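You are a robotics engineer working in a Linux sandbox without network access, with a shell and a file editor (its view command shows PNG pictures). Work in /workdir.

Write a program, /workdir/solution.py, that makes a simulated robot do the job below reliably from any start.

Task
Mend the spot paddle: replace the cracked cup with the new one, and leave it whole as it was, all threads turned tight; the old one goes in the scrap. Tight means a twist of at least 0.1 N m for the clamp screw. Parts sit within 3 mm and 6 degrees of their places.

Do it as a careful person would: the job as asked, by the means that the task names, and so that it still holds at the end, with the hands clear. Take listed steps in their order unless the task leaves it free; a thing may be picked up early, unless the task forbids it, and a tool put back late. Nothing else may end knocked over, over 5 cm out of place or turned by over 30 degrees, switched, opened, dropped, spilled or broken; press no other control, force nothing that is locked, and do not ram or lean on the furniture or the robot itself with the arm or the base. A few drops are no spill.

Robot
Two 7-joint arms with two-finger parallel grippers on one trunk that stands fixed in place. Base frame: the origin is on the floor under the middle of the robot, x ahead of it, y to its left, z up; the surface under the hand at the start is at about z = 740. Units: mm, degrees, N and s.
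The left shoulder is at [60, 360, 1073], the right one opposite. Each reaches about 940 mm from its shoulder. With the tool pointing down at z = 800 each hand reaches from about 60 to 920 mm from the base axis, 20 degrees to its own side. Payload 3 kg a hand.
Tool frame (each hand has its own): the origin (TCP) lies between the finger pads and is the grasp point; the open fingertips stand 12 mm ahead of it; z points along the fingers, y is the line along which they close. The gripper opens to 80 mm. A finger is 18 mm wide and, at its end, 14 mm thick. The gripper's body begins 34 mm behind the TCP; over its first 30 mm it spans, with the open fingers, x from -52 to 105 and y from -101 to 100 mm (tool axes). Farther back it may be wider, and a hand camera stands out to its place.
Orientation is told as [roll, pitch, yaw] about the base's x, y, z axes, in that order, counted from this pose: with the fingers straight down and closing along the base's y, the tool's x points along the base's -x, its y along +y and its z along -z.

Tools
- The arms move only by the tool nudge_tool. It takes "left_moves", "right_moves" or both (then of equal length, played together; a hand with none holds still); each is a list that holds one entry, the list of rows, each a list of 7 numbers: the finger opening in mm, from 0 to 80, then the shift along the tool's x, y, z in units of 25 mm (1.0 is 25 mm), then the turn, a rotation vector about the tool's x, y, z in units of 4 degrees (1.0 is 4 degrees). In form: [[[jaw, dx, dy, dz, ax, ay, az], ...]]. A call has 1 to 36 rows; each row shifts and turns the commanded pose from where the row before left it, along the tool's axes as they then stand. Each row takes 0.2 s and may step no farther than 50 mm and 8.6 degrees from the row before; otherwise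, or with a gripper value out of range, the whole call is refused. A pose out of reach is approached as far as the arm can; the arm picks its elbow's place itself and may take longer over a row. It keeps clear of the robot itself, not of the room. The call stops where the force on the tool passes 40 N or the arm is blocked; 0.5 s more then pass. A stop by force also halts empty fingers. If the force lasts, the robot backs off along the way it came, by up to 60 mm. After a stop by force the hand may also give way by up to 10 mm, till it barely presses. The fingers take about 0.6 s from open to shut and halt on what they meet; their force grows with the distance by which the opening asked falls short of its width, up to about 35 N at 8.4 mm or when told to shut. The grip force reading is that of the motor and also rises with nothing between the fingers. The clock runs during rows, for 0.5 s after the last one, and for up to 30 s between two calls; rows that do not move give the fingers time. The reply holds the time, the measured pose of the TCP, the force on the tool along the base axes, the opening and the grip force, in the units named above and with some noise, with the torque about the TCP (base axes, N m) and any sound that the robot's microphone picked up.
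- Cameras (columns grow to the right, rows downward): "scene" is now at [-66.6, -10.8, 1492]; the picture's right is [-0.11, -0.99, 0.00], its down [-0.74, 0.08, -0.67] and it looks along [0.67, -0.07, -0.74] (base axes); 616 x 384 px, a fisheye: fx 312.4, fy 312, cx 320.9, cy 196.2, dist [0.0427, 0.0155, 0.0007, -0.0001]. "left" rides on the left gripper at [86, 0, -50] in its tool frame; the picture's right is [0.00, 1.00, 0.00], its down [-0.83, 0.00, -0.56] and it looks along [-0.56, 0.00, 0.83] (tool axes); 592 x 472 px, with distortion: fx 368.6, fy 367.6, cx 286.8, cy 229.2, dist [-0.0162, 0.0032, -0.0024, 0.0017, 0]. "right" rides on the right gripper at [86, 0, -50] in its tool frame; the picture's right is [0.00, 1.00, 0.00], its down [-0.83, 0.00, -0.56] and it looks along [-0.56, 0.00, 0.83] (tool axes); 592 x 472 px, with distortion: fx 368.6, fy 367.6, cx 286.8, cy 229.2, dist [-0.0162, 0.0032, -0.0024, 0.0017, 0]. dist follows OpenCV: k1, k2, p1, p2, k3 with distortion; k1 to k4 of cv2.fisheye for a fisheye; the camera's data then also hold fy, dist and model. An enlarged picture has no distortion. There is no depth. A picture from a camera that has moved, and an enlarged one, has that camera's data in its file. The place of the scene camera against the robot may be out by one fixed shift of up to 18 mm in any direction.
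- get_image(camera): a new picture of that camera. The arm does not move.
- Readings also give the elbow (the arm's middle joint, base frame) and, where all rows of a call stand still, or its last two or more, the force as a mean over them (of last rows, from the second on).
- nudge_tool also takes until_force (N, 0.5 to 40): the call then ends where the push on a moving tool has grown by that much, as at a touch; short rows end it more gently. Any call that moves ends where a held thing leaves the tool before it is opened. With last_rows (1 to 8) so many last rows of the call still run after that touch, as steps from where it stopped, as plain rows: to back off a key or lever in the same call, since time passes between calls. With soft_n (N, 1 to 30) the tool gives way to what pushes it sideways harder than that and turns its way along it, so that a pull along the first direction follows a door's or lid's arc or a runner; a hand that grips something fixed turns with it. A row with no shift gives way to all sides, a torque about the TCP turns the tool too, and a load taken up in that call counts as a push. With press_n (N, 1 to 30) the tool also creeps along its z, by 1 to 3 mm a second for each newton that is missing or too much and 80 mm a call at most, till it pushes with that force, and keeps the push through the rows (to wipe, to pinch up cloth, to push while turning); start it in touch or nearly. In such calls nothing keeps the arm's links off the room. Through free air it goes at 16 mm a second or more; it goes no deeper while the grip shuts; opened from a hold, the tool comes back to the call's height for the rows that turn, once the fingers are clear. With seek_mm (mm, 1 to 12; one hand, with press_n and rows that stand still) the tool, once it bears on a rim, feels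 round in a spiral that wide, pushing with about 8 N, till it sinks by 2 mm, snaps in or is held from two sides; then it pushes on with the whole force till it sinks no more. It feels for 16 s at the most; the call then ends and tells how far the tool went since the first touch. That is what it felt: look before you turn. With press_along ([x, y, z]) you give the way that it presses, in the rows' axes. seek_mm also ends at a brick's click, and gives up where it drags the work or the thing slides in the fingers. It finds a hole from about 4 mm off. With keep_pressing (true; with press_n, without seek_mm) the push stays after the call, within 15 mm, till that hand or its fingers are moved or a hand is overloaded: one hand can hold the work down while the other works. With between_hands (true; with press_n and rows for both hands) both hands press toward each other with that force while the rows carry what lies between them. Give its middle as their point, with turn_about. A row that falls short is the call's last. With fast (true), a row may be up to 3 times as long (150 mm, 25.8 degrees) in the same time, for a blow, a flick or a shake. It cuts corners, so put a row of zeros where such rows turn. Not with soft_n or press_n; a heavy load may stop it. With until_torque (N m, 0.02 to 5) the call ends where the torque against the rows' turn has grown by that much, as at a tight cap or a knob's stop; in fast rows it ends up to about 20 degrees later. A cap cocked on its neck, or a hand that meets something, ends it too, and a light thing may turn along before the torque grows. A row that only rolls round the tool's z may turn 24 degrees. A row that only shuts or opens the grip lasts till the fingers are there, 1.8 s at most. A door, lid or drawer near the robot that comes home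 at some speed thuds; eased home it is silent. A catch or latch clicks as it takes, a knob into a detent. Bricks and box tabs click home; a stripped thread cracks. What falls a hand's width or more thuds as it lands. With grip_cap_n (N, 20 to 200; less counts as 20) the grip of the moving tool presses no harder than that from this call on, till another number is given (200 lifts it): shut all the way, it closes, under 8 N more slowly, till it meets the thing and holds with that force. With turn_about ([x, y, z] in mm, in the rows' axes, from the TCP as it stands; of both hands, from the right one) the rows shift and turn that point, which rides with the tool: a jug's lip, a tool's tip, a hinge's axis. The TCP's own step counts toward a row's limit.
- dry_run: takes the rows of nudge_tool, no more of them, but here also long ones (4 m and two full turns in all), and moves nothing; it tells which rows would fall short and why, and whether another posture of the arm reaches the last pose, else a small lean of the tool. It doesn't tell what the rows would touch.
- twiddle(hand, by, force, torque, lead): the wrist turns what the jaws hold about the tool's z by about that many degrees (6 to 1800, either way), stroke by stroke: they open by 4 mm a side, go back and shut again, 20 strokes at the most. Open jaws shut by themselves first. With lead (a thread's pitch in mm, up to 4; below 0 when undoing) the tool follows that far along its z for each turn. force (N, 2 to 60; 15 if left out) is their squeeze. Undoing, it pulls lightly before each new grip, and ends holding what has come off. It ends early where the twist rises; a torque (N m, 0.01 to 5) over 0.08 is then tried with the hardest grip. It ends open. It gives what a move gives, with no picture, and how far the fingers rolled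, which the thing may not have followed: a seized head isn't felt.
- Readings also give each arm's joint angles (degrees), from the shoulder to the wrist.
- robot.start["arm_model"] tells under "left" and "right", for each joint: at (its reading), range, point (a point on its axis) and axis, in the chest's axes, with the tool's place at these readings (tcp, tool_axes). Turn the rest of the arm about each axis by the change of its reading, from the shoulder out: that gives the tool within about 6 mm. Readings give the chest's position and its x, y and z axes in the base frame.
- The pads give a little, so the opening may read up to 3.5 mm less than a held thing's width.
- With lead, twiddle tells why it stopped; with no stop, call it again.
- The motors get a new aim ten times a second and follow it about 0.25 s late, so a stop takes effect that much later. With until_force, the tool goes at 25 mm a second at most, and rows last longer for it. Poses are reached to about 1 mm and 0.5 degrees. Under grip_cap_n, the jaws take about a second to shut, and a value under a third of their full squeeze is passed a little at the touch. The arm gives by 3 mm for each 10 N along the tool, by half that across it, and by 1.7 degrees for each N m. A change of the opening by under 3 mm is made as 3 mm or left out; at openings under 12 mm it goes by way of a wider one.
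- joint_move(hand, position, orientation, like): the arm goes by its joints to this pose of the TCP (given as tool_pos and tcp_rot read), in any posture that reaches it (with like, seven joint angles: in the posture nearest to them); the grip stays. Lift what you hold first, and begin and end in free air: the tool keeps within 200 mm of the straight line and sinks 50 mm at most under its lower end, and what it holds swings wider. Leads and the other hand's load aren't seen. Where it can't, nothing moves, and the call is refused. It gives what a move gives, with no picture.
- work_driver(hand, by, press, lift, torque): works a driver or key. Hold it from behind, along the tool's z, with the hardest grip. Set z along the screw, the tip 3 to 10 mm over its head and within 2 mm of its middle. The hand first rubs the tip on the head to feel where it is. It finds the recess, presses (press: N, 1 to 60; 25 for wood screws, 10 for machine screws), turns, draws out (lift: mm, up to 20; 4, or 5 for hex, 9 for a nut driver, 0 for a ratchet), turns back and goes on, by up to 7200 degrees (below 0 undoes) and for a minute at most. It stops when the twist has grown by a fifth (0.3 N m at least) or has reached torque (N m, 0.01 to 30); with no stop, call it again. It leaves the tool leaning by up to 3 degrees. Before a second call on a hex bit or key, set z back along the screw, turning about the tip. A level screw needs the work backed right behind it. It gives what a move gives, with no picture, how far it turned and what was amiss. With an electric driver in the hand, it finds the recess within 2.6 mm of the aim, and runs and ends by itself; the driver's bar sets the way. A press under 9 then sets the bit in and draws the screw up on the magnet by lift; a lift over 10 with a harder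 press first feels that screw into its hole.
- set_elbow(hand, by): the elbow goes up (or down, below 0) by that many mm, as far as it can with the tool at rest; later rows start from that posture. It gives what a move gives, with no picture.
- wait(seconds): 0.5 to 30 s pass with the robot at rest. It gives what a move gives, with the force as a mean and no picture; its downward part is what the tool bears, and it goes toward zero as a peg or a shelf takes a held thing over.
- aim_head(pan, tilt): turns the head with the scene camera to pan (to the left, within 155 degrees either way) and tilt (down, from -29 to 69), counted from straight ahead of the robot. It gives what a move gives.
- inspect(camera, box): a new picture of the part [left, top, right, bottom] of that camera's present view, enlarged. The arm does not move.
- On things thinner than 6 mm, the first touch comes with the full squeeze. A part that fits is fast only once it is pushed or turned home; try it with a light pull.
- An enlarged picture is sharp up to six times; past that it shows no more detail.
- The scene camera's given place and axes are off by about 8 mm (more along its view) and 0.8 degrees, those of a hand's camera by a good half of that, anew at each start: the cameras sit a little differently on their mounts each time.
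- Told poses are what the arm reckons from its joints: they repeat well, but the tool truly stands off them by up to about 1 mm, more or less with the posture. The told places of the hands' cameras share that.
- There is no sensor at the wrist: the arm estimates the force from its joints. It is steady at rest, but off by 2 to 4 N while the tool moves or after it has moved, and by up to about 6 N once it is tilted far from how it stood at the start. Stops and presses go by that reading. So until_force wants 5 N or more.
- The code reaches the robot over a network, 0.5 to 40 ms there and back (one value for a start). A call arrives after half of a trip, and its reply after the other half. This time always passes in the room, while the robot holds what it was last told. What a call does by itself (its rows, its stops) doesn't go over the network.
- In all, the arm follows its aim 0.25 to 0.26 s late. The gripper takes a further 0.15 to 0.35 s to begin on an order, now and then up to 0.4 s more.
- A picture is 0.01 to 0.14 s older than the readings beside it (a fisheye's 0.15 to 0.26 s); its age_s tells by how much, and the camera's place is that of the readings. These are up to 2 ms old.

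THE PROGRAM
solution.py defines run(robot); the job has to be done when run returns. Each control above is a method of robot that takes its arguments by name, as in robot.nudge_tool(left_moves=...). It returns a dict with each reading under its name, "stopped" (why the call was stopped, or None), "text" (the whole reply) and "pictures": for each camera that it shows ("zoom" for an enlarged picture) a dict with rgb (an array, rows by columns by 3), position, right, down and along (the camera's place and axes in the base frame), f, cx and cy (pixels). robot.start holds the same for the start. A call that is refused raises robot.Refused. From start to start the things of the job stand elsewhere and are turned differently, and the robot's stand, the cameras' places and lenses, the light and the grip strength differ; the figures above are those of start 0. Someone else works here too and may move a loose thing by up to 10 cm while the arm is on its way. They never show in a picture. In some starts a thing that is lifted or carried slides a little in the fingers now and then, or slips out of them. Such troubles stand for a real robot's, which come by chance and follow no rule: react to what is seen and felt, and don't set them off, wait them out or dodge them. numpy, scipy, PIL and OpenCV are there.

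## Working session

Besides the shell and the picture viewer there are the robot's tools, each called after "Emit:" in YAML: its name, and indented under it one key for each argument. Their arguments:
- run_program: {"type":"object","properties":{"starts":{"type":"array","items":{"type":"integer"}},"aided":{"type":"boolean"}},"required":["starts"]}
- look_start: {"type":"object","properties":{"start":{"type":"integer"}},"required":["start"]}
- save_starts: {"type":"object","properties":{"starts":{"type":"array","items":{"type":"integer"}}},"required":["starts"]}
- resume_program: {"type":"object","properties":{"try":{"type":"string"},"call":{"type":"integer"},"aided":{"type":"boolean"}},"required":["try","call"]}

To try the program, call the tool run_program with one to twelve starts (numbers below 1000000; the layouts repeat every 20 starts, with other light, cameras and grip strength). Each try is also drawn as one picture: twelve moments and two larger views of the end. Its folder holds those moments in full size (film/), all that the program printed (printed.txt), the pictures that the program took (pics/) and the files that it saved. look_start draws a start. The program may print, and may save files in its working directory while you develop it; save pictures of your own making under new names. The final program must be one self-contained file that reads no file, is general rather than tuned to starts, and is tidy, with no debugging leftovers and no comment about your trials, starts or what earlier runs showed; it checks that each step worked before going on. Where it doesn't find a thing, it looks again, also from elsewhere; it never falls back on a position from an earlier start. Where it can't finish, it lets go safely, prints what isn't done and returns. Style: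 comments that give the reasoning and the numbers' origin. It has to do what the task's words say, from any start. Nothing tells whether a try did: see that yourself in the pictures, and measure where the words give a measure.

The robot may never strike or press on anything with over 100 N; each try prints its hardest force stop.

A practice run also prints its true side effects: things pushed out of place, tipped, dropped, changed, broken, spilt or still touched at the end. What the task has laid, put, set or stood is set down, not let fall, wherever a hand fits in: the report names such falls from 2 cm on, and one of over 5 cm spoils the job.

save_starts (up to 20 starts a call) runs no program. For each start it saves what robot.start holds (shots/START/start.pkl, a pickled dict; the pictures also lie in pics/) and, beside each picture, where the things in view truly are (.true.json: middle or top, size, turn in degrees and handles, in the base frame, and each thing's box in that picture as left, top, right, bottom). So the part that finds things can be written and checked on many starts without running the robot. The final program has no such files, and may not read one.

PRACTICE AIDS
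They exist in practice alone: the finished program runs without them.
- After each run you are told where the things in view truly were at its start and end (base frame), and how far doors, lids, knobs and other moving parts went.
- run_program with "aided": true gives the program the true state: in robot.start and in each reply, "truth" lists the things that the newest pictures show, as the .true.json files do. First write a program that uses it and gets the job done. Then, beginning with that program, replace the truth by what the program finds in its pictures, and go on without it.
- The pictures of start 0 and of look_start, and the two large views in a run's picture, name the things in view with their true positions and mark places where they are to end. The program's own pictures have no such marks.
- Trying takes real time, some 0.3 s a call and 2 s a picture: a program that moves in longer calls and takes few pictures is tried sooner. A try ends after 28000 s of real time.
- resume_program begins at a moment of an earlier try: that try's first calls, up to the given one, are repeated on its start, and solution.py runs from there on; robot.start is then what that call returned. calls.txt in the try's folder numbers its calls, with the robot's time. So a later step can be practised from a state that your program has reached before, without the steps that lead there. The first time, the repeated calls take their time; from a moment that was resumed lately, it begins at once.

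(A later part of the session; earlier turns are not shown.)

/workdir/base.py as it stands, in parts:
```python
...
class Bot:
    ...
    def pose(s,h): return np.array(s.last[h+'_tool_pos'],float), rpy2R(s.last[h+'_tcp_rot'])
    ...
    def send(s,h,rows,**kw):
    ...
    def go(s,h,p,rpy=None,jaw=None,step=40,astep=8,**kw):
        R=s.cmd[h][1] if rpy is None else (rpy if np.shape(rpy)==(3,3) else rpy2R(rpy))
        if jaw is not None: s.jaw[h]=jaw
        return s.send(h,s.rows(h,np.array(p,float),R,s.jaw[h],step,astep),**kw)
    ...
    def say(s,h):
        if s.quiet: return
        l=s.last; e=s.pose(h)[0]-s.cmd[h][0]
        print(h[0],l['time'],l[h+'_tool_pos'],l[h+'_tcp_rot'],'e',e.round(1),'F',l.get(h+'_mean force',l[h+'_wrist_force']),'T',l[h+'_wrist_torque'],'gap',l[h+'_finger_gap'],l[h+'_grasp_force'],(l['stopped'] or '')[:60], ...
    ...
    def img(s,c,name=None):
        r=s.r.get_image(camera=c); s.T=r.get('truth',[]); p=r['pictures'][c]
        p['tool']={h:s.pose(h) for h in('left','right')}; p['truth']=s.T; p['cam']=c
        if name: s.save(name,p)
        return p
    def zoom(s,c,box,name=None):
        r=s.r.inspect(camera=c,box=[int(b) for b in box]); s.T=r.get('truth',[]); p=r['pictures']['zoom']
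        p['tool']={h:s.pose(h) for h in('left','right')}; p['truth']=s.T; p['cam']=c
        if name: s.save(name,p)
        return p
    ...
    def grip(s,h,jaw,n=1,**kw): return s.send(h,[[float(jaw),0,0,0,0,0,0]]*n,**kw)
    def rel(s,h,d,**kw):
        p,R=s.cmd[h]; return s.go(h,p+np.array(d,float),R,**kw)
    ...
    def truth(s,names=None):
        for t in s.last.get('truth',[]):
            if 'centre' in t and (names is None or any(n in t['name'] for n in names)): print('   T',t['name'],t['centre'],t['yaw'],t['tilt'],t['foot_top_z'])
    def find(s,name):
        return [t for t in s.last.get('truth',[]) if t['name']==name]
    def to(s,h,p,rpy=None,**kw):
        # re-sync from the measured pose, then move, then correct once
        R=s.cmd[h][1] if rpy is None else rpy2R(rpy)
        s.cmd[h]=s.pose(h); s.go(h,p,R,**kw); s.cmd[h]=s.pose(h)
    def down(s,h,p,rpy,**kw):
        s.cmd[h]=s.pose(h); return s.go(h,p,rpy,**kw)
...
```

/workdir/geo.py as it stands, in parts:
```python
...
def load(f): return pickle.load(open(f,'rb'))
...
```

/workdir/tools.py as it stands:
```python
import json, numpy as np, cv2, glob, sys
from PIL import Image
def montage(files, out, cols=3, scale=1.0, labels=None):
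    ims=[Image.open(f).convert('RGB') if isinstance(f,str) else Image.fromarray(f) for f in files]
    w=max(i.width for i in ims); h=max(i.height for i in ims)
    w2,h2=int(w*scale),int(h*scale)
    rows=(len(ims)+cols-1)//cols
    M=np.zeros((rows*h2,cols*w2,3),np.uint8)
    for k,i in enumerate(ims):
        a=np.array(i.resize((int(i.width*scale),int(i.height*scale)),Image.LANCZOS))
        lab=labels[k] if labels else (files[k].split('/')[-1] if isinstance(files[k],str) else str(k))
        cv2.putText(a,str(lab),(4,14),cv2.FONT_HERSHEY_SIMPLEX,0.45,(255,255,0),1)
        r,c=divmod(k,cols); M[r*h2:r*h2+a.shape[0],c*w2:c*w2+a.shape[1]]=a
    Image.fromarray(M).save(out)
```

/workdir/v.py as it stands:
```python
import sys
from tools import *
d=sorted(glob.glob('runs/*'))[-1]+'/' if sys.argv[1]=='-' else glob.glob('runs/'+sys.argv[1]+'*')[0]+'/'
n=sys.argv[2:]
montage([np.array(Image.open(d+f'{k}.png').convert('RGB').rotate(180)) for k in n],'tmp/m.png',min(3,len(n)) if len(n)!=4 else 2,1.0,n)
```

View /workdir/tmp/m.png

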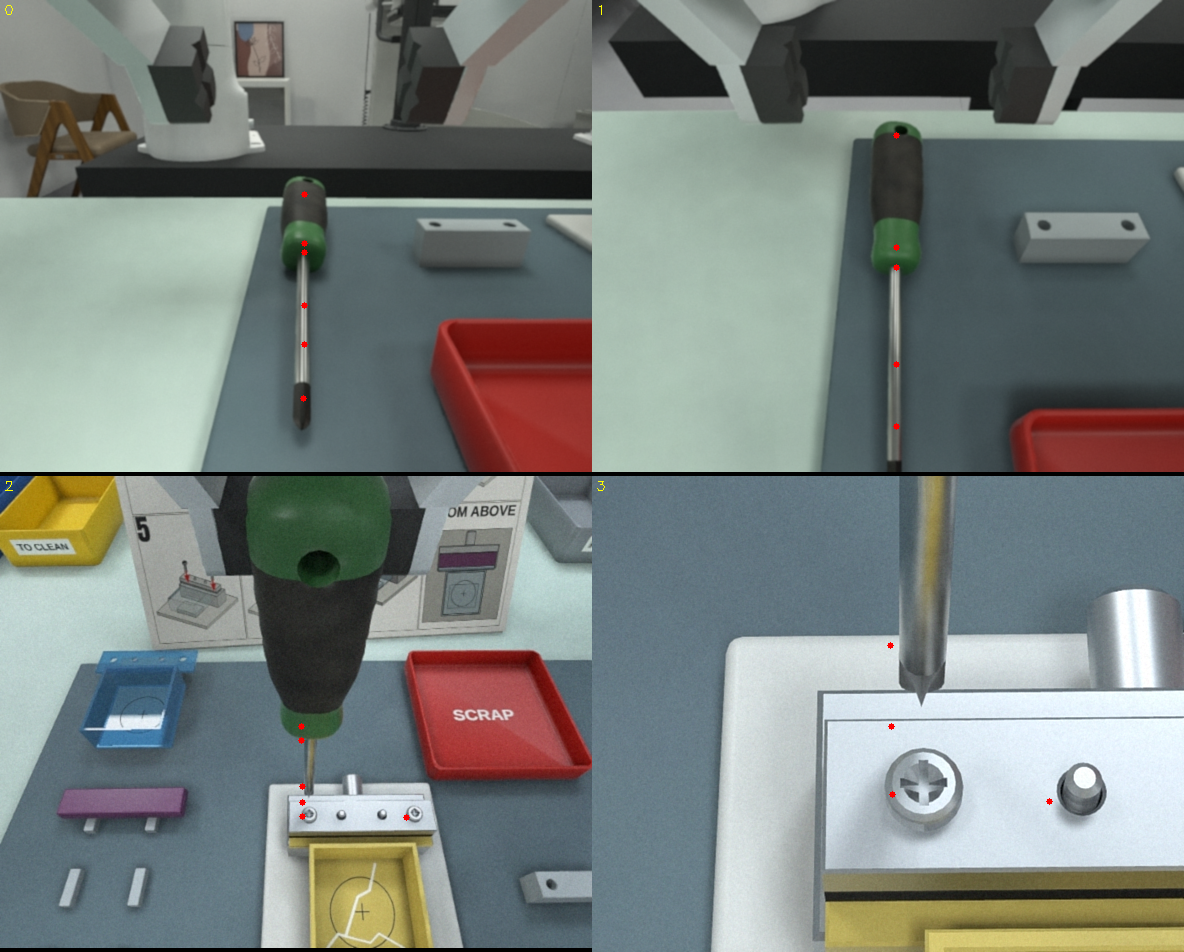

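```bash
cd /workdir; cat > ex.py <<'EOF'
def run(robot):
    b=Bot(robot); h='left'
    b.jaw['right']=0
    b.send(h,[[50,1/25,0,9/25,0,-3.3/4,0]])
    b.grip(h,0); b.truth(['driver']); b.grip('right',60); b.truth(['driver'])
    p,R=b.pose('right'); b.go('right',p-100*R[:,2])
    b.rel(h,[0,0,50]); b.to('right',[450,-400,1000],[0,0,0])
    b.to(h,[455,86,1030],[0,0,0]); b.down(h,[455,86,1002],[0,0,0],step=4); b.grip(h,0,2); b.img(h,'h1'); b.zoom(h,(230,100,350,196),'h1z'); b.truth(['driver','clamp screw'])
    def rep(l): print({k:v for k,v in l.items() if not k.startswith(('left_','right_','chest','head','text','truth','pictures','left j','right j'))}); b.say(h); b.truth(['driver','clamp screw','carrier'])
    b.last=robot.work_driver(hand=h,by=30,press=10,lift=4,torque=0.2); rep(b.last)
    b.img(h,'h2'); b.zoom(h,(230,100,350,196),'h2z')
EOF
cat base.py ex.py > solution.py
```

```text
(no output)
```

Emit:
resume_program:
  try: "018_start0"
  call: 66
  aided: true

```text
start 0: the program ran to its end; ended at 111 s after 14 calls; force stops 0; side effects: spotp driver is still touched; picture: runs/020_start0/film.png
truly, at the start (base frame, mm): new cup middle [595.0, 250.0, 765.0], turned -90.0 degrees; clamp bar middle [455.0, 50.0, 801.0], turned -90.0 degrees; screw cover middle [455.0, 50.0, 813.0], turned -90.0 degrees; cracked cup middle [414.0, 50.0, 783.0], turned -90.0 degrees; scrap top [575.0, -90.0, 752.0], turned -90.0 degrees; red scrap tray middle [575.0, -90.0, 760.0], turned -90.0 degrees; cross screwdriver middle [435.0, -208.0, 763.0], turned 0.0 degrees; spot paddle leaflet middle [786.0, 60.0, 873.0], turned -86.0 degrees; spot paddle board middle [485.0, 50.0, 756.0], turned -90.0 degrees; paddle carrier middle [427.0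, 50.0, 780.0], turned -90.0 degrees; grey sorting bin middle [950.0, -345.0, 767.0], turned -90.0 degrees
truly, at the end (base frame, mm): new cup middle [595.0, 250.0, 765.0], turned -90.0 degrees; rubber pad strip middle [455.0, 50.0, 794.0], turned -90.0 degrees; clamp bar middle [455.0, 50.0, 801.0], turned -90.0 degrees; clamp screw middle [455.0, 86.0, 796.0], turned -105.0 degrees; clamp screw middle [455.0, 14.0, 796.0], turned -90.0 degrees; screw cover middle [483.0, 239.0, 762.0], turned -90.0 degrees; cracked cup middle [415.0, 50.0, 783.0], turned -90.0 degrees; scrap top [575.0, -90.0, 752.0], turned -90.0 degrees; cross screwdriver middle [452.0, 87.0, 909.0], turned 157.0 degrees; paddle carrier middle [427.0, 50.0, 780.0], turned -90.0 degrees; spot paddle board middle [485.0, 50.0, 756.0], turned -90.0 degrees; red scrap tray middle [575.0, -90.0, 760.0], turned -90.0 degrees; spot paddle leaflet middle [786.0, 60.0, 873.0], turned -86.0 degrees
l 78.0 [479.3, -81.2, 992.1] [0.1, -3.2, 59.8] e [ 0.3 -0.6 -0.3] F [-0.2, 0.6, -0.4] T [0.11, -0.03, 0.03] gap 50.4 0.0  
l 79.6 [479.8, -81.2, 992.2] [0.0, -3.2, 59.8] e [ 0.8 -0.6 -0.2] F [0.62, -0.13, -0.06] T [0.17, -0.01, 0.05] gap 32.7 35.1  
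   T cross screwdriver [480.0, -80.0, 912.0] 27.0 90 [810.0, 1014.0]
r 80.9 [479.9, -80.1, 950.1] [16.7, -90.0, 43.1] e [-0.1  0.   0. ] F [-1.87, 5.72, 3.72] T [-0.51, 0.23, -0.52] gap 60.2 0.1  
   T cross screwdriver [480.0, -80.0, 912.0] 31.0 90 [810.0, 1014.0]
r 82.1 [430.0, -167.3, 950.5] [29.7, -89.8, 30.1] e [ 0.4 -0.8  0.4] F [-1.2, 6.1, 1.9] T [-0.21, 0.2, -0.48] gap 60.2 0.0  
l 83.0 [478.8, -80.6, 1043.0] [0.0, -3.2, 59.8] e [-0.2  0.   0.6] F [0.1, -0.1, -2.1] T [0.27, -0.08, -0.13] gap 32.7 34.9  
r 86.3 [450.3, -400.4, 1000.1] [-0.3, 0.2, 0.0] e [ 0.3 -0.4  0.1] F [-0.3, 1.1, 0.1] T [-0.13, 0.21, -0.04] gap 60.2 0.1  
l 88.5 [455.9, 85.7, 1030.0] [-0.1, 0.0, 0.2] e [ 0.9 -0.3  0. ] F [1.5, -0.9, -1.7] T [-0.07, 0.01, -0.09] gap 32.7 34.9  
l 90.6 [454.9, 86.0, 1001.3] [-0.1, 0.0, -0.2] e [-0.1  0.  -0.7] F [0.9, 0.3, -0.6] T [-0.15, -0.16, -0.16] gap 32.7 35.1  
l 91.5 [454.9, 86.0, 1001.4] [-0.1, 0.0, -0.2] e [-0.1  0.  -0.6] F [0.8, 0.21, -0.66] T [-0.13, -0.18, -0.17] gap 32.7 34.6  
   T clamp screw [455.0, 86.0, 796.0] -90.0 0 [783.0, 810.0]
   T cross screwdriver [452.0, 86.0, 922.0] -176.0 87 [819.0, 1025.0]
{'stopped': 'the twist has grown', 'time': 110.6, 'turned': 5.0}
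l 110.6 [456.8, 85.0, 989.0] [-0.2, 0.2, -25.3] e [  1.8  -1.  -13. ] F [1.5, 0.5, -0.3] T [0.13, 0.11, 0.14] gap 32.7 34.8 the twist has grown 
   T clamp screw [455.0, 86.0, 796.0] -105.0 0 [783.0, 810.0]
   T clamp screw [455.0, 14.0, 796.0] -90.0 0 [783.0, 810.0]
   T cross screwdriver [452.0, 87.0, 909.0] 158.0 86 [806.0, 1012.0]
   T paddle carrier [427.0, 50.0, 780.0] -90.0 0 [748.0, 811.0]
```

```bash
cd /workdir; python3 v.py - h1 h1z h2z; tail -12 $(ls -d runs/* | tail -1)/calls.txt
```

```text
69 80.9 s nudge_tool
70 82.1 s nudge_tool
71 83.0 s nudge_tool
72 86.3 s nudge_tool
73 88.5 s nudge_tool
74 90.6 s nudge_tool
75 91.5 s nudge_tool
76 91.6 s get_image
77 91.8 s inspect
78 110.6 s work_driver
79 110.6 s get_image
80 110.8 s inspect
```

View /workdir/tmp/m.png

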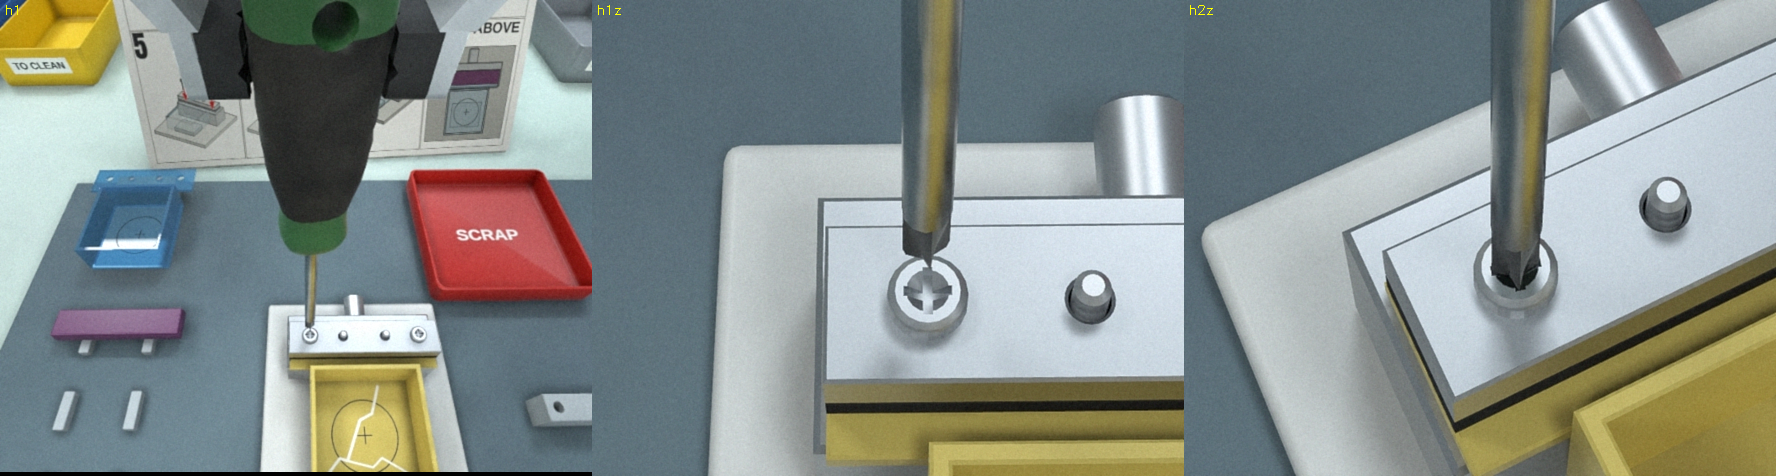

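```bash
cd /workdir; cat > ex.py <<'EOF'
def run(robot):
    b=Bot(robot); h='left'; b.quiet=True
    def sc(): return min(b.find('clamp screw'),key=lambda t:abs(t['centre'][1]-86))
    b.img(h)
    b.send(h,[[0,0,0,0,0,0,0]]*4,press_n=10)
    def st(a,n):
        for i in range(n):
            l=b.send(h,[[0,0,0,0,0,0,a/4]],press_n=10,keep_pressing=True)
            print(a,l['left_tcp_rot'][2],l['left_tool_pos'],l['left_wrist_force'],'Tz',l['left_wrist_torque'][2],'screw',sc()['yaw'],'car',b.find('paddle carrier')[0]['yaw'],l['stopped'],l.get('sound',''))
    st(-5,14); st(5,22); st(-5,4)
EOF
cat base.py ex.py > solution.py
```

```text
(no output)
```

Emit:
resume_program:
  try: "020_start0"
  call: 80
  aided: true

```text
start 0: the program ran to its end; ended at 142 s after 42 calls; force stops 0; side effects: spotp driver is still touched; picture: runs/021_start0/film.png
truly, at the start (base frame, mm): new cup middle [595.0, 250.0, 765.0], turned -90.0 degrees; clamp bar middle [455.0, 50.0, 801.0], turned -90.0 degrees; screw cover middle [455.0, 50.0, 813.0], turned -90.0 degrees; cracked cup middle [414.0, 50.0, 783.0], turned -90.0 degrees; scrap top [575.0, -90.0, 752.0], turned -90.0 degrees; red scrap tray middle [575.0, -90.0, 760.0], turned -90.0 degrees; cross screwdriver middle [435.0, -208.0, 763.0], turned 0.0 degrees; spot paddle leaflet middle [786.0, 60.0, 873.0], turned -86.0 degrees; spot paddle board middle [485.0, 50.0, 756.0], turned -90.0 degrees; paddle carrier middle [427.0, 50.0, 780.0], turned -90.0 degrees; grey sorting bin middle [950.0, -345.0, 767.0], turned -90.0 degrees
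truly, at the end (base frame, mm): new cup middle [595.0, 250.0, 765.0], turned -90.0 degrees; rubber pad strip middle [455.0, 50.0, 794.0], turned -90.0 degrees; clamp bar middle [455.0, 50.0, 801.0], turned -90.0 degrees; clamp screw middle [455.0, 86.0, 796.0], turned -139.0 degrees; clamp screw middle [455.0, 14.0, 796.0], turned -90.0 degrees; screw cover middle [483.0, 238.0, 762.0], turned -90.0 degrees; cracked cup middle [415.0, 50.0, 783.0], turned -90.0 degrees; scrap top [575.0, -90.0, 752.0], turned -90.0 degrees; cross screwdriver middle [454.0, 88.0, 909.0], turned 129.0 degrees; paddle carrier middle [427.0, 50.0, 780.0], turned -90.0 degrees; spot paddle board middle [485.0, 50.0, 756.0], turned -90.0 degrees; red scrap tray middle [575.0, -90.0, 760.0], turned -90.0 degrees; spot paddle leaflet middle [786.0, 60.0, 873.0], turned -86.0 degrees
crew -60.0 car -90.0 None 
-5 29.2 [456.9, 85.4, 989.1] [1.9, 2.4, 11.9] Tz 0.09 screw -55.0 car -90.0 None 
-5 34.4 [457.6, 85.3, 989.2] [0.4, 1.5, 8.5] Tz 0.07 screw -50.0 car -90.0 None 
-5 39.3 [456.5, 85.9, 989.2] [-0.9, 1.4, 9.0] Tz 0.25 screw -45.0 car -90.0 None 
-5 44.4 [457.6, 84.3, 989.1] [0.0, 1.8, 11.1] Tz -0.06 screw -40.0 car -90.0 None 
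5 39.6 [456.7, 84.8, 989.1] [0.1, 1.6, 8.3] Tz -0.16 screw -45.0 car -90.0 None 
5 34.5 [457.9, 84.8, 989.4] [0.0, 2.4, 9.1] Tz 0.01 screw -50.0 car -90.0 None 
5 29.5 [457.3, 85.4, 989.0] [-0.6, 1.0, 9.4] Tz -0.01 screw -55.0 car -90.0 None 
5 24.6 [456.6, 84.3, 989.1] [-1.1, 2.1, 7.9] Tz 0.1 screw -59.0 car -90.0 None 
5 19.6 [456.2, 84.7, 989.0] [1.6, 1.4, 8.4] Tz 0.11 screw -64.0 car -90.0 None 
5 14.6 [456.9, 84.5, 989.0] [0.5, 0.2, 9.1] Tz 0.01 screw -69.0 car -90.0 None 
5 9.6 [457.8, 84.7, 988.9] [-1.3, 0.6, 10.1] Tz 0.05 screw -74.0 car -90.0 None 
5 4.6 [457.6, 84.2, 988.9] [-0.4, 0.6, 8.9] Tz -0.1 screw -77.0 car -90.0 None 
5 -0.3 [457.3, 85.2, 988.9] [0.8, 1.2, 9.5] Tz 0.16 screw -78.0 car -90.0 None 
5 -5.4 [457.8, 84.6, 988.9] [-0.8, 0.1, 8.2] Tz 0.11 screw -81.0 car -90.0 None 
5 -10.2 [457.4, 83.8, 988.9] [0.0, 0.1, 8.0] Tz 0.16 screw -86.0 car -90.0 None 
5 -15.4 [457.8, 84.4, 988.9] [0.5, -0.7, 10.1] Tz 0.12 screw -91.0 car -90.0 None 
5 -20.2 [457.8, 84.6, 988.9] [0.7, -0.3, 8.0] Tz 0.2 screw -96.0 car -90.0 None 
5 -25.1 [457.1, 84.2, 989.0] [1.0, 0.7, 8.5] Tz 0.21 screw -101.0 car -90.0 None 
5 -30.0 [457.4, 84.2, 989.0] [-0.1, -1.0, 8.9] Tz 0.32 screw -105.0 car -90.0 None 
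5 -34.8 [457.0, 84.2, 989.0] [0.4, -0.6, 8.6] Tz 0.31 screw -110.0 car -90.0 None 
5 -40.0 [456.5, 83.6, 989.0] [-1.5, 0.4, 10.9] Tz 0.45 screw -115.0 car -90.0 None 
5 -44.9 [457.0, 83.6, 988.9] [-0.8, -0.8, 9.6] Tz 0.45 screw -120.0 car -90.0 None 
5 -49.8 [456.1, 84.1, 989.0] [-1.0, -0.9, 8.9] Tz 0.54 screw -125.0 car -90.0 None 
5 -54.6 [457.6, 85.0, 988.9] [-0.6, -1.1, 12.0] Tz 0.63 screw -130.0 car -90.0 None 
5 -59.4 [456.7, 84.2, 988.9] [-1.0, -1.0, 8.9] Tz 0.61 screw -135.0 car -90.0 None 
5 -64.2 [456.8, 84.2, 988.9] [-1.2, -1.7, 8.9] Tz 0.63 screw -139.0 car -90.0 None 
-5 -60.6 [457.6, 83.5, 989.0] [-0.8, -1.3, 9.6] Tz -0.07 screw -139.0 car -90.0 None 
-5 -55.5 [457.5, 84.5, 988.9] [-1.8, 0.4, 9.9] Tz -0.05 screw -139.0 car -90.0 None 
-5 -51.3 [457.4, 83.5, 988.7] [0.7, -0.7, 7.2] Tz -0.48 screw -139.0 car -90.0 None 
-5 -46.1 [456.9, 83.5, 988.4] [1.8, -0.7, 8.6] Tz -0.47 screw -139.0 car -90.0 None
```

```bash
cd /workdir; head -12 runs/021*/printed.txt | cut -c1-200
```

```text
-5 -20.6 [457.3, 85.3, 989.0] [2.2, -1.4, 8.3] Tz 0.04 screw -105.0 car -90.0 None 
-5 -16.2 [456.8, 84.3, 988.9] [0.5, -0.6, 7.4] Tz -0.08 screw -100.0 car -90.0 None 
-5 -10.7 [457.5, 85.1, 988.9] [0.9, 0.3, 11.5] Tz -0.11 screw -95.0 car -90.0 None 
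-5 -5.9 [457.0, 84.0, 989.0] [2.0, 1.0, 8.2] Tz 0.05 screw -90.0 car -90.0 None 
-5 -0.8 [457.8, 84.7, 989.0] [1.5, -0.4, 8.4] Tz -0.08 screw -85.0 car -90.0 None 
-5 4.5 [457.6, 84.6, 989.0] [1.0, -0.6, 10.9] Tz 0.24 screw -80.0 car -90.0 None 
-5 9.3 [458.3, 84.4, 989.0] [2.5, 0.0, 7.6] Tz 0.15 screw -75.0 car -90.0 None 
-5 14.6 [457.9, 84.9, 989.0] [0.1, 0.6, 8.6] Tz 0.26 screw -70.0 car -90.0 None 
-5 19.4 [458.2, 84.7, 989.0] [0.7, 1.2, 9.6] Tz 0.16 screw -65.0 car -90.0 None 
-5 24.5 [457.7, 84.9, 989.1] [0.8, 2.6, 7.4] Tz 0.05 screw -60.0 car -90.0 None 
-5 29.2 [456.9, 85.4, 989.1] [1.9, 2.4, 11.9] Tz 0.09 screw -55.0 car -90.0 None 
-5 34.4 [457.6, 85.3, 989.2] [0.4, 1.5, 8.5] Tz 0.07 screw -50.0 car -90.0 None 
```

```bash
cd /workdir; ls runs/010_start0/pics | wc -l; ls runs/010_start0/pics | head -8; ls runs/006_start3/pics; cat runs/010_start0/pics/*zoom*.json | head -c 500; echo; du -sh runs; df -h . | tail -1; python3 -c "
from tools import *
d='runs/010_start0/'
f=[d+k+'.png' for k in 'bare1z new0z n0 n2 n3 rubbe1 rubbe2 clamp1 clamp2'.split()]
montage(f,'tmp/m.png',3,1.0)"
```

```text
72
320_right.json
320_right.png
326_left.json
326_left.png
327_zoom.json
327_zoom.png
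330_left.json
330_left.png
000_left.json
000_left.png
000_right.json
000_right.png
000_scene.json
000_scene.png
{"position": [519.3, 157.5, 939.6], "right": [-0.9988, 0.0488, -0.0063], "down": [0.0367, 0.8252, 0.5635], "along": [0.0327, 0.5627, -0.826], "f": 725.4, "cx": 300.1, "cy": 235.6, "age_s": 0.029}{"position": [519.2, 156.5, 939.7], "right": [-0.9988, 0.0485, -0.0061], "down": [0.0366, 0.8252, 0.5637], "along": [0.0323, 0.5628, -0.8259], "f": 725.4, "cx": 300.1, "cy": 235.6, "age_s": 0.015}{"position": [519.2, 156.5, 939.7], "right": [-0.9988, 0.0485, -0.0061], "down": [0.0366, 0.8251, 0.5638], "a
424M	runs
/dev/vda        252G  1.9G   80G   3% /
```

View /workdir/tmp/m.png

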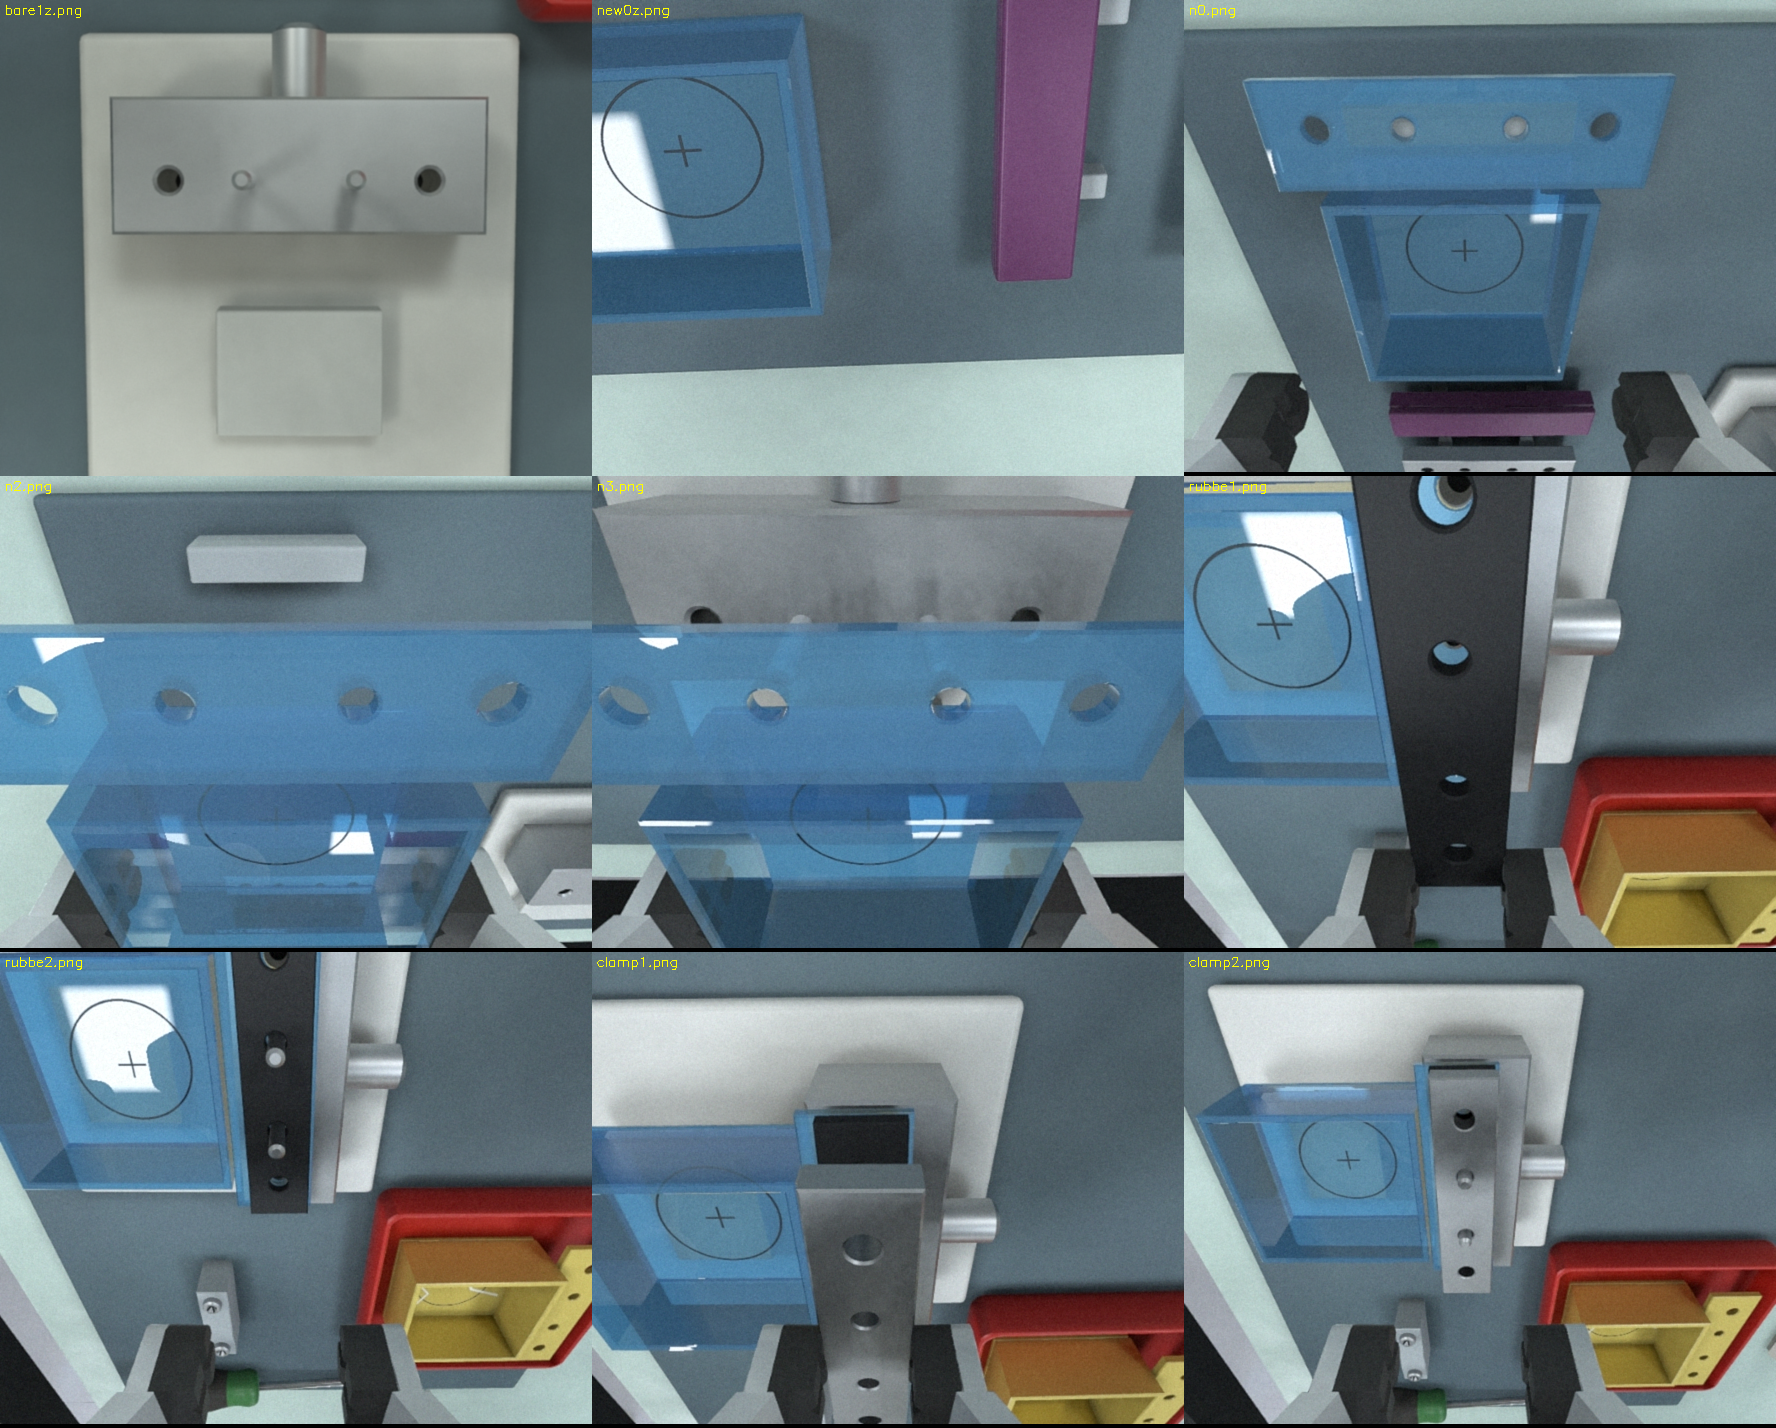

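```bash
cd /workdir; python3 -c "
import pickle
s=pickle.load(open('shots/0/start.pkl','rb'))
print([k for k in s]); 
for h in('left','right'):
    m=s['arm_model'][h]
    print(h,[ (j['at'],j['range']) for j in m['joints']] if isinstance(m,dict) and 'joints' in m else m)
for i in range(20):
    s=pickle.load(open(f'shots/{i}/start.pkl','rb'))
    print(i,s['left_tcp_rot'],s['right_tcp_rot'],[(k,v) for k,v in s.items() if 'allow' in k], s['chest position'], s['pictures']['scene']['position'], s['pictures']['left']['f'], s['pictures']['left']['rgb'].shape, s['pictures']['scene']['rgb'].shape)
print({k:v for k,v in s['pictures']['scene'].items() if k!='rgb'})
" | cut -c1-420; grep -h -i "sound\|heard" runs/*/printed.txt | head
```

```text
['stopped', 'text', 'time', 'left_tool_pos', 'left_tcp_rot', 'left_wrist_force', 'left_wrist_torque', 'left_finger_gap', 'left_grasp_force', 'left_joint angles', 'left_elbow', 'right_tool_pos', 'right_tcp_rot', 'right_wrist_force', 'right_wrist_torque', 'right_finger_gap', 'right_grasp_force', 'right_joint angles', 'right_elbow', 'chest position', 'chest axes', 'head pan, tilt', 'pictures', 'arm_model']
left {'at': [7.42, 0.47, 2.94, 120.24, -0.02, 59.26, 10.34], 'range': [[-164.0, 164.0], [-99.0, 99.0], [-164.0, 164.0], [6.0, 174.0], [-164.0, 164.0], [-33.0, 179.0], [-209.0, 119.0]], 'point': [[60.0, 360.0, 0.0], [60.0, 360.0, 0.0], [62.6, 359.7, 316.0], [143.7, 344.8, 315.3], [509.9, 277.9, 190.1], [509.9, 277.9, 190.1], [596.5, 262.0, 83.2]], 'axis': [[0.0, 0.0, -1.0], [0.1291, 0.9916, 0.0], [-0.0081, 0.0011, -1.
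right {'at': [9.94, 8.89, 4.46, 117.01, -0.84, 54.12, 14.85], 'range': [[-164.0, 164.0], [-99.0, 99.0], [-164.0, 164.0], [6.0, 174.0], [-164.0, 164.0], [-33.0, 179.0], [-209.0, 119.0]], 'point': [[60.0, -360.0, 0.0], [60.0, -360.0, 0.0], [108.1, -351.6, 312.2], [187.0, -331.2, 299.5], [534.9, -240.4, 141.4], [534.9, -240.4, 141.4], [619.9, -217.8, 34.4]], 'axis': [[0.0, 0.0, 1.0], [-0.1726, 0.985, 0.0], [0.1521, 0.02
0 [0.0, 0.0, 0.0] [0.0, 0.0, 0.0] [] [0.1, -0.1, 1073.0] [ -66.6  -10.8 1492. ] 368.6 (472, 592, 3) (384, 616, 3)
1 [0.0, 0.0, -0.1] [0.0, 0.0, 0.1] [] [0.1, 0.1, 1073.2] [ -62.7  -50.9 1520.6] 368.6 (472, 592, 3) (384, 616, 3)
2 [0.0, 0.0, 0.0] [0.0, 0.1, -0.2] [] [-0.0, 0.0, 1073.0] [ -73.1    4.7 1483.2] 368.6 (472, 592, 3) (384, 616, 3)
3 [0.0, 0.0, 0.0] [0.0, -0.1, 0.0] [] [0.0, -0.2, 1072.8] [ -75.5   -4.6 1480.5] 368.6 (472, 592, 3) (384, 616, 3)
4 [0.0, -0.1, 0.0] [0.0, -0.1, 0.1] [] [0.0, -0.0, 1073.0] [ -53.6  -38.5 1531.2] 368.6 (472, 592, 3) (384, 616, 3)
5 [0.0, -0.1, 0.1] [0.0, 0.0, 0.2] [] [0.0, -0.1, 1073.1] [ -74.8    1.8 1481.1] 368.6 (472, 592, 3) (384, 616, 3)
6 [0.0, 0.0, 0.0] [0.0, 0.0, 0.0] [] [-0.1, -0.1, 1072.9] [ -77.2  -26.1 1482.7] 368.6 (472, 592, 3) (384, 616, 3)
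7 [0.0, 0.0, 0.0] [0.0, 0.0, 0.0] [] [-0.1, 0.0, 1072.9] [ -72.6  -11.2 1484.3] 368.6 (472, 592, 3) (384, 616, 3)
8 [0.0, 0.0, 0.1] [0.0, 0.0, 0.0] [] [0.0, 0.1, 1072.8] [ -79.   -21.4 1479.5] 368.6 (472, 592, 3) (384, 616, 3)
9 [0.0, 0.0, 0.0] [0.0, 0.0, 0.0] [] [0.1, -0.2, 1072.8] [ -72.    19.9 1486.9] 368.6 (472, 592, 3) (384, 616, 3)
10 [0.0, 0.0, 0.0] [0.0, 0.0, 0.0] [] [-0.2, -0.1, 1073.1] [ -74.8   -5.9 1481.3] 368.6 (472, 592, 3) (384, 616, 3)
11 [0.0, 0.0, 0.0] [-0.1, 0.0, 0.1] [] [-0.0, 0.1, 1073.0] [ -60.   -21.5 1504.9] 368.6 (472, 592, 3) (384, 616, 3)
12 [0.0, 0.0, 0.0] [0.0, -0.1, 0.1] [] [0.1, -0.0, 1073.0] [ -76.    -7.9 1480.2] 368.6 (472, 592, 3) (384, 616, 3)
13 [0.0, 0.1, -0.2] [0.0, 0.0, 0.0] [] [0.1, -0.1, 1072.9] [ -75.6  -10.8 1481. ] 368.6 (472, 592, 3) (384, 616, 3)
14 [0.0, 0.0, 0.0] [0.0, 0.1, 0.1] [] [-0.1, -0.0, 1073.1] [ -73.1   -5.4 1483.1] 368.6 (472, 592, 3) (384, 616, 3)
15 [0.0, 0.0, 0.0] [0.0, 0.0, 0.0] [] [0.1, -0.1, 1073.0] [ -59.7   33.6 1511.6] 368.6 (472, 592, 3) (384, 616, 3)
16 [0.0, 0.0, 0.0] [0.0, 0.0, 0.0] [] [-0.0, -0.1, 1072.9] [ -67.4  -22.2 1493.4] 368.6 (472, 592, 3) (384, 616, 3)
17 [-0.1, -0.1, 0.0] [0.0, -0.1, 0.1] [] [-0.2, -0.1, 1073.1] [ -74.7  -51.  1499.1] 368.6 (472, 592, 3) (384, 616, 3)
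18 [0.0, 0.1, 0.1] [0.0, 0.1, 0.0] [] [0.0, 0.0, 1072.7] [ -85.3   53.8 1488.3] 368.6 (472, 592, 3) (384, 616, 3)
19 [0.0, 0.0, -0.1] [0.1, 0.0, 0.1] [] [-0.2, 0.1, 1073.1] [ -65.6   36.2 1502.4] 368.6 (472, 592, 3) (384, 616, 3)
{'position': array([ -65.6,   36.2, 1502.4]), 'right': array([ 0.3451, -0.9385,  0.    ]), 'down': array([-0.627 , -0.2306, -0.7441]), 'along': array([ 0.6983,  0.2568, -0.6681]), 'f': 312.4, 'cx': 320.9, 'cy': 196.2, 'fy': 312.0, 'dist': array([ 0.0427,  0.0155,  0.0007, -0.0001]), 'model': 'fisheye', 'age_s': 0.23}
```

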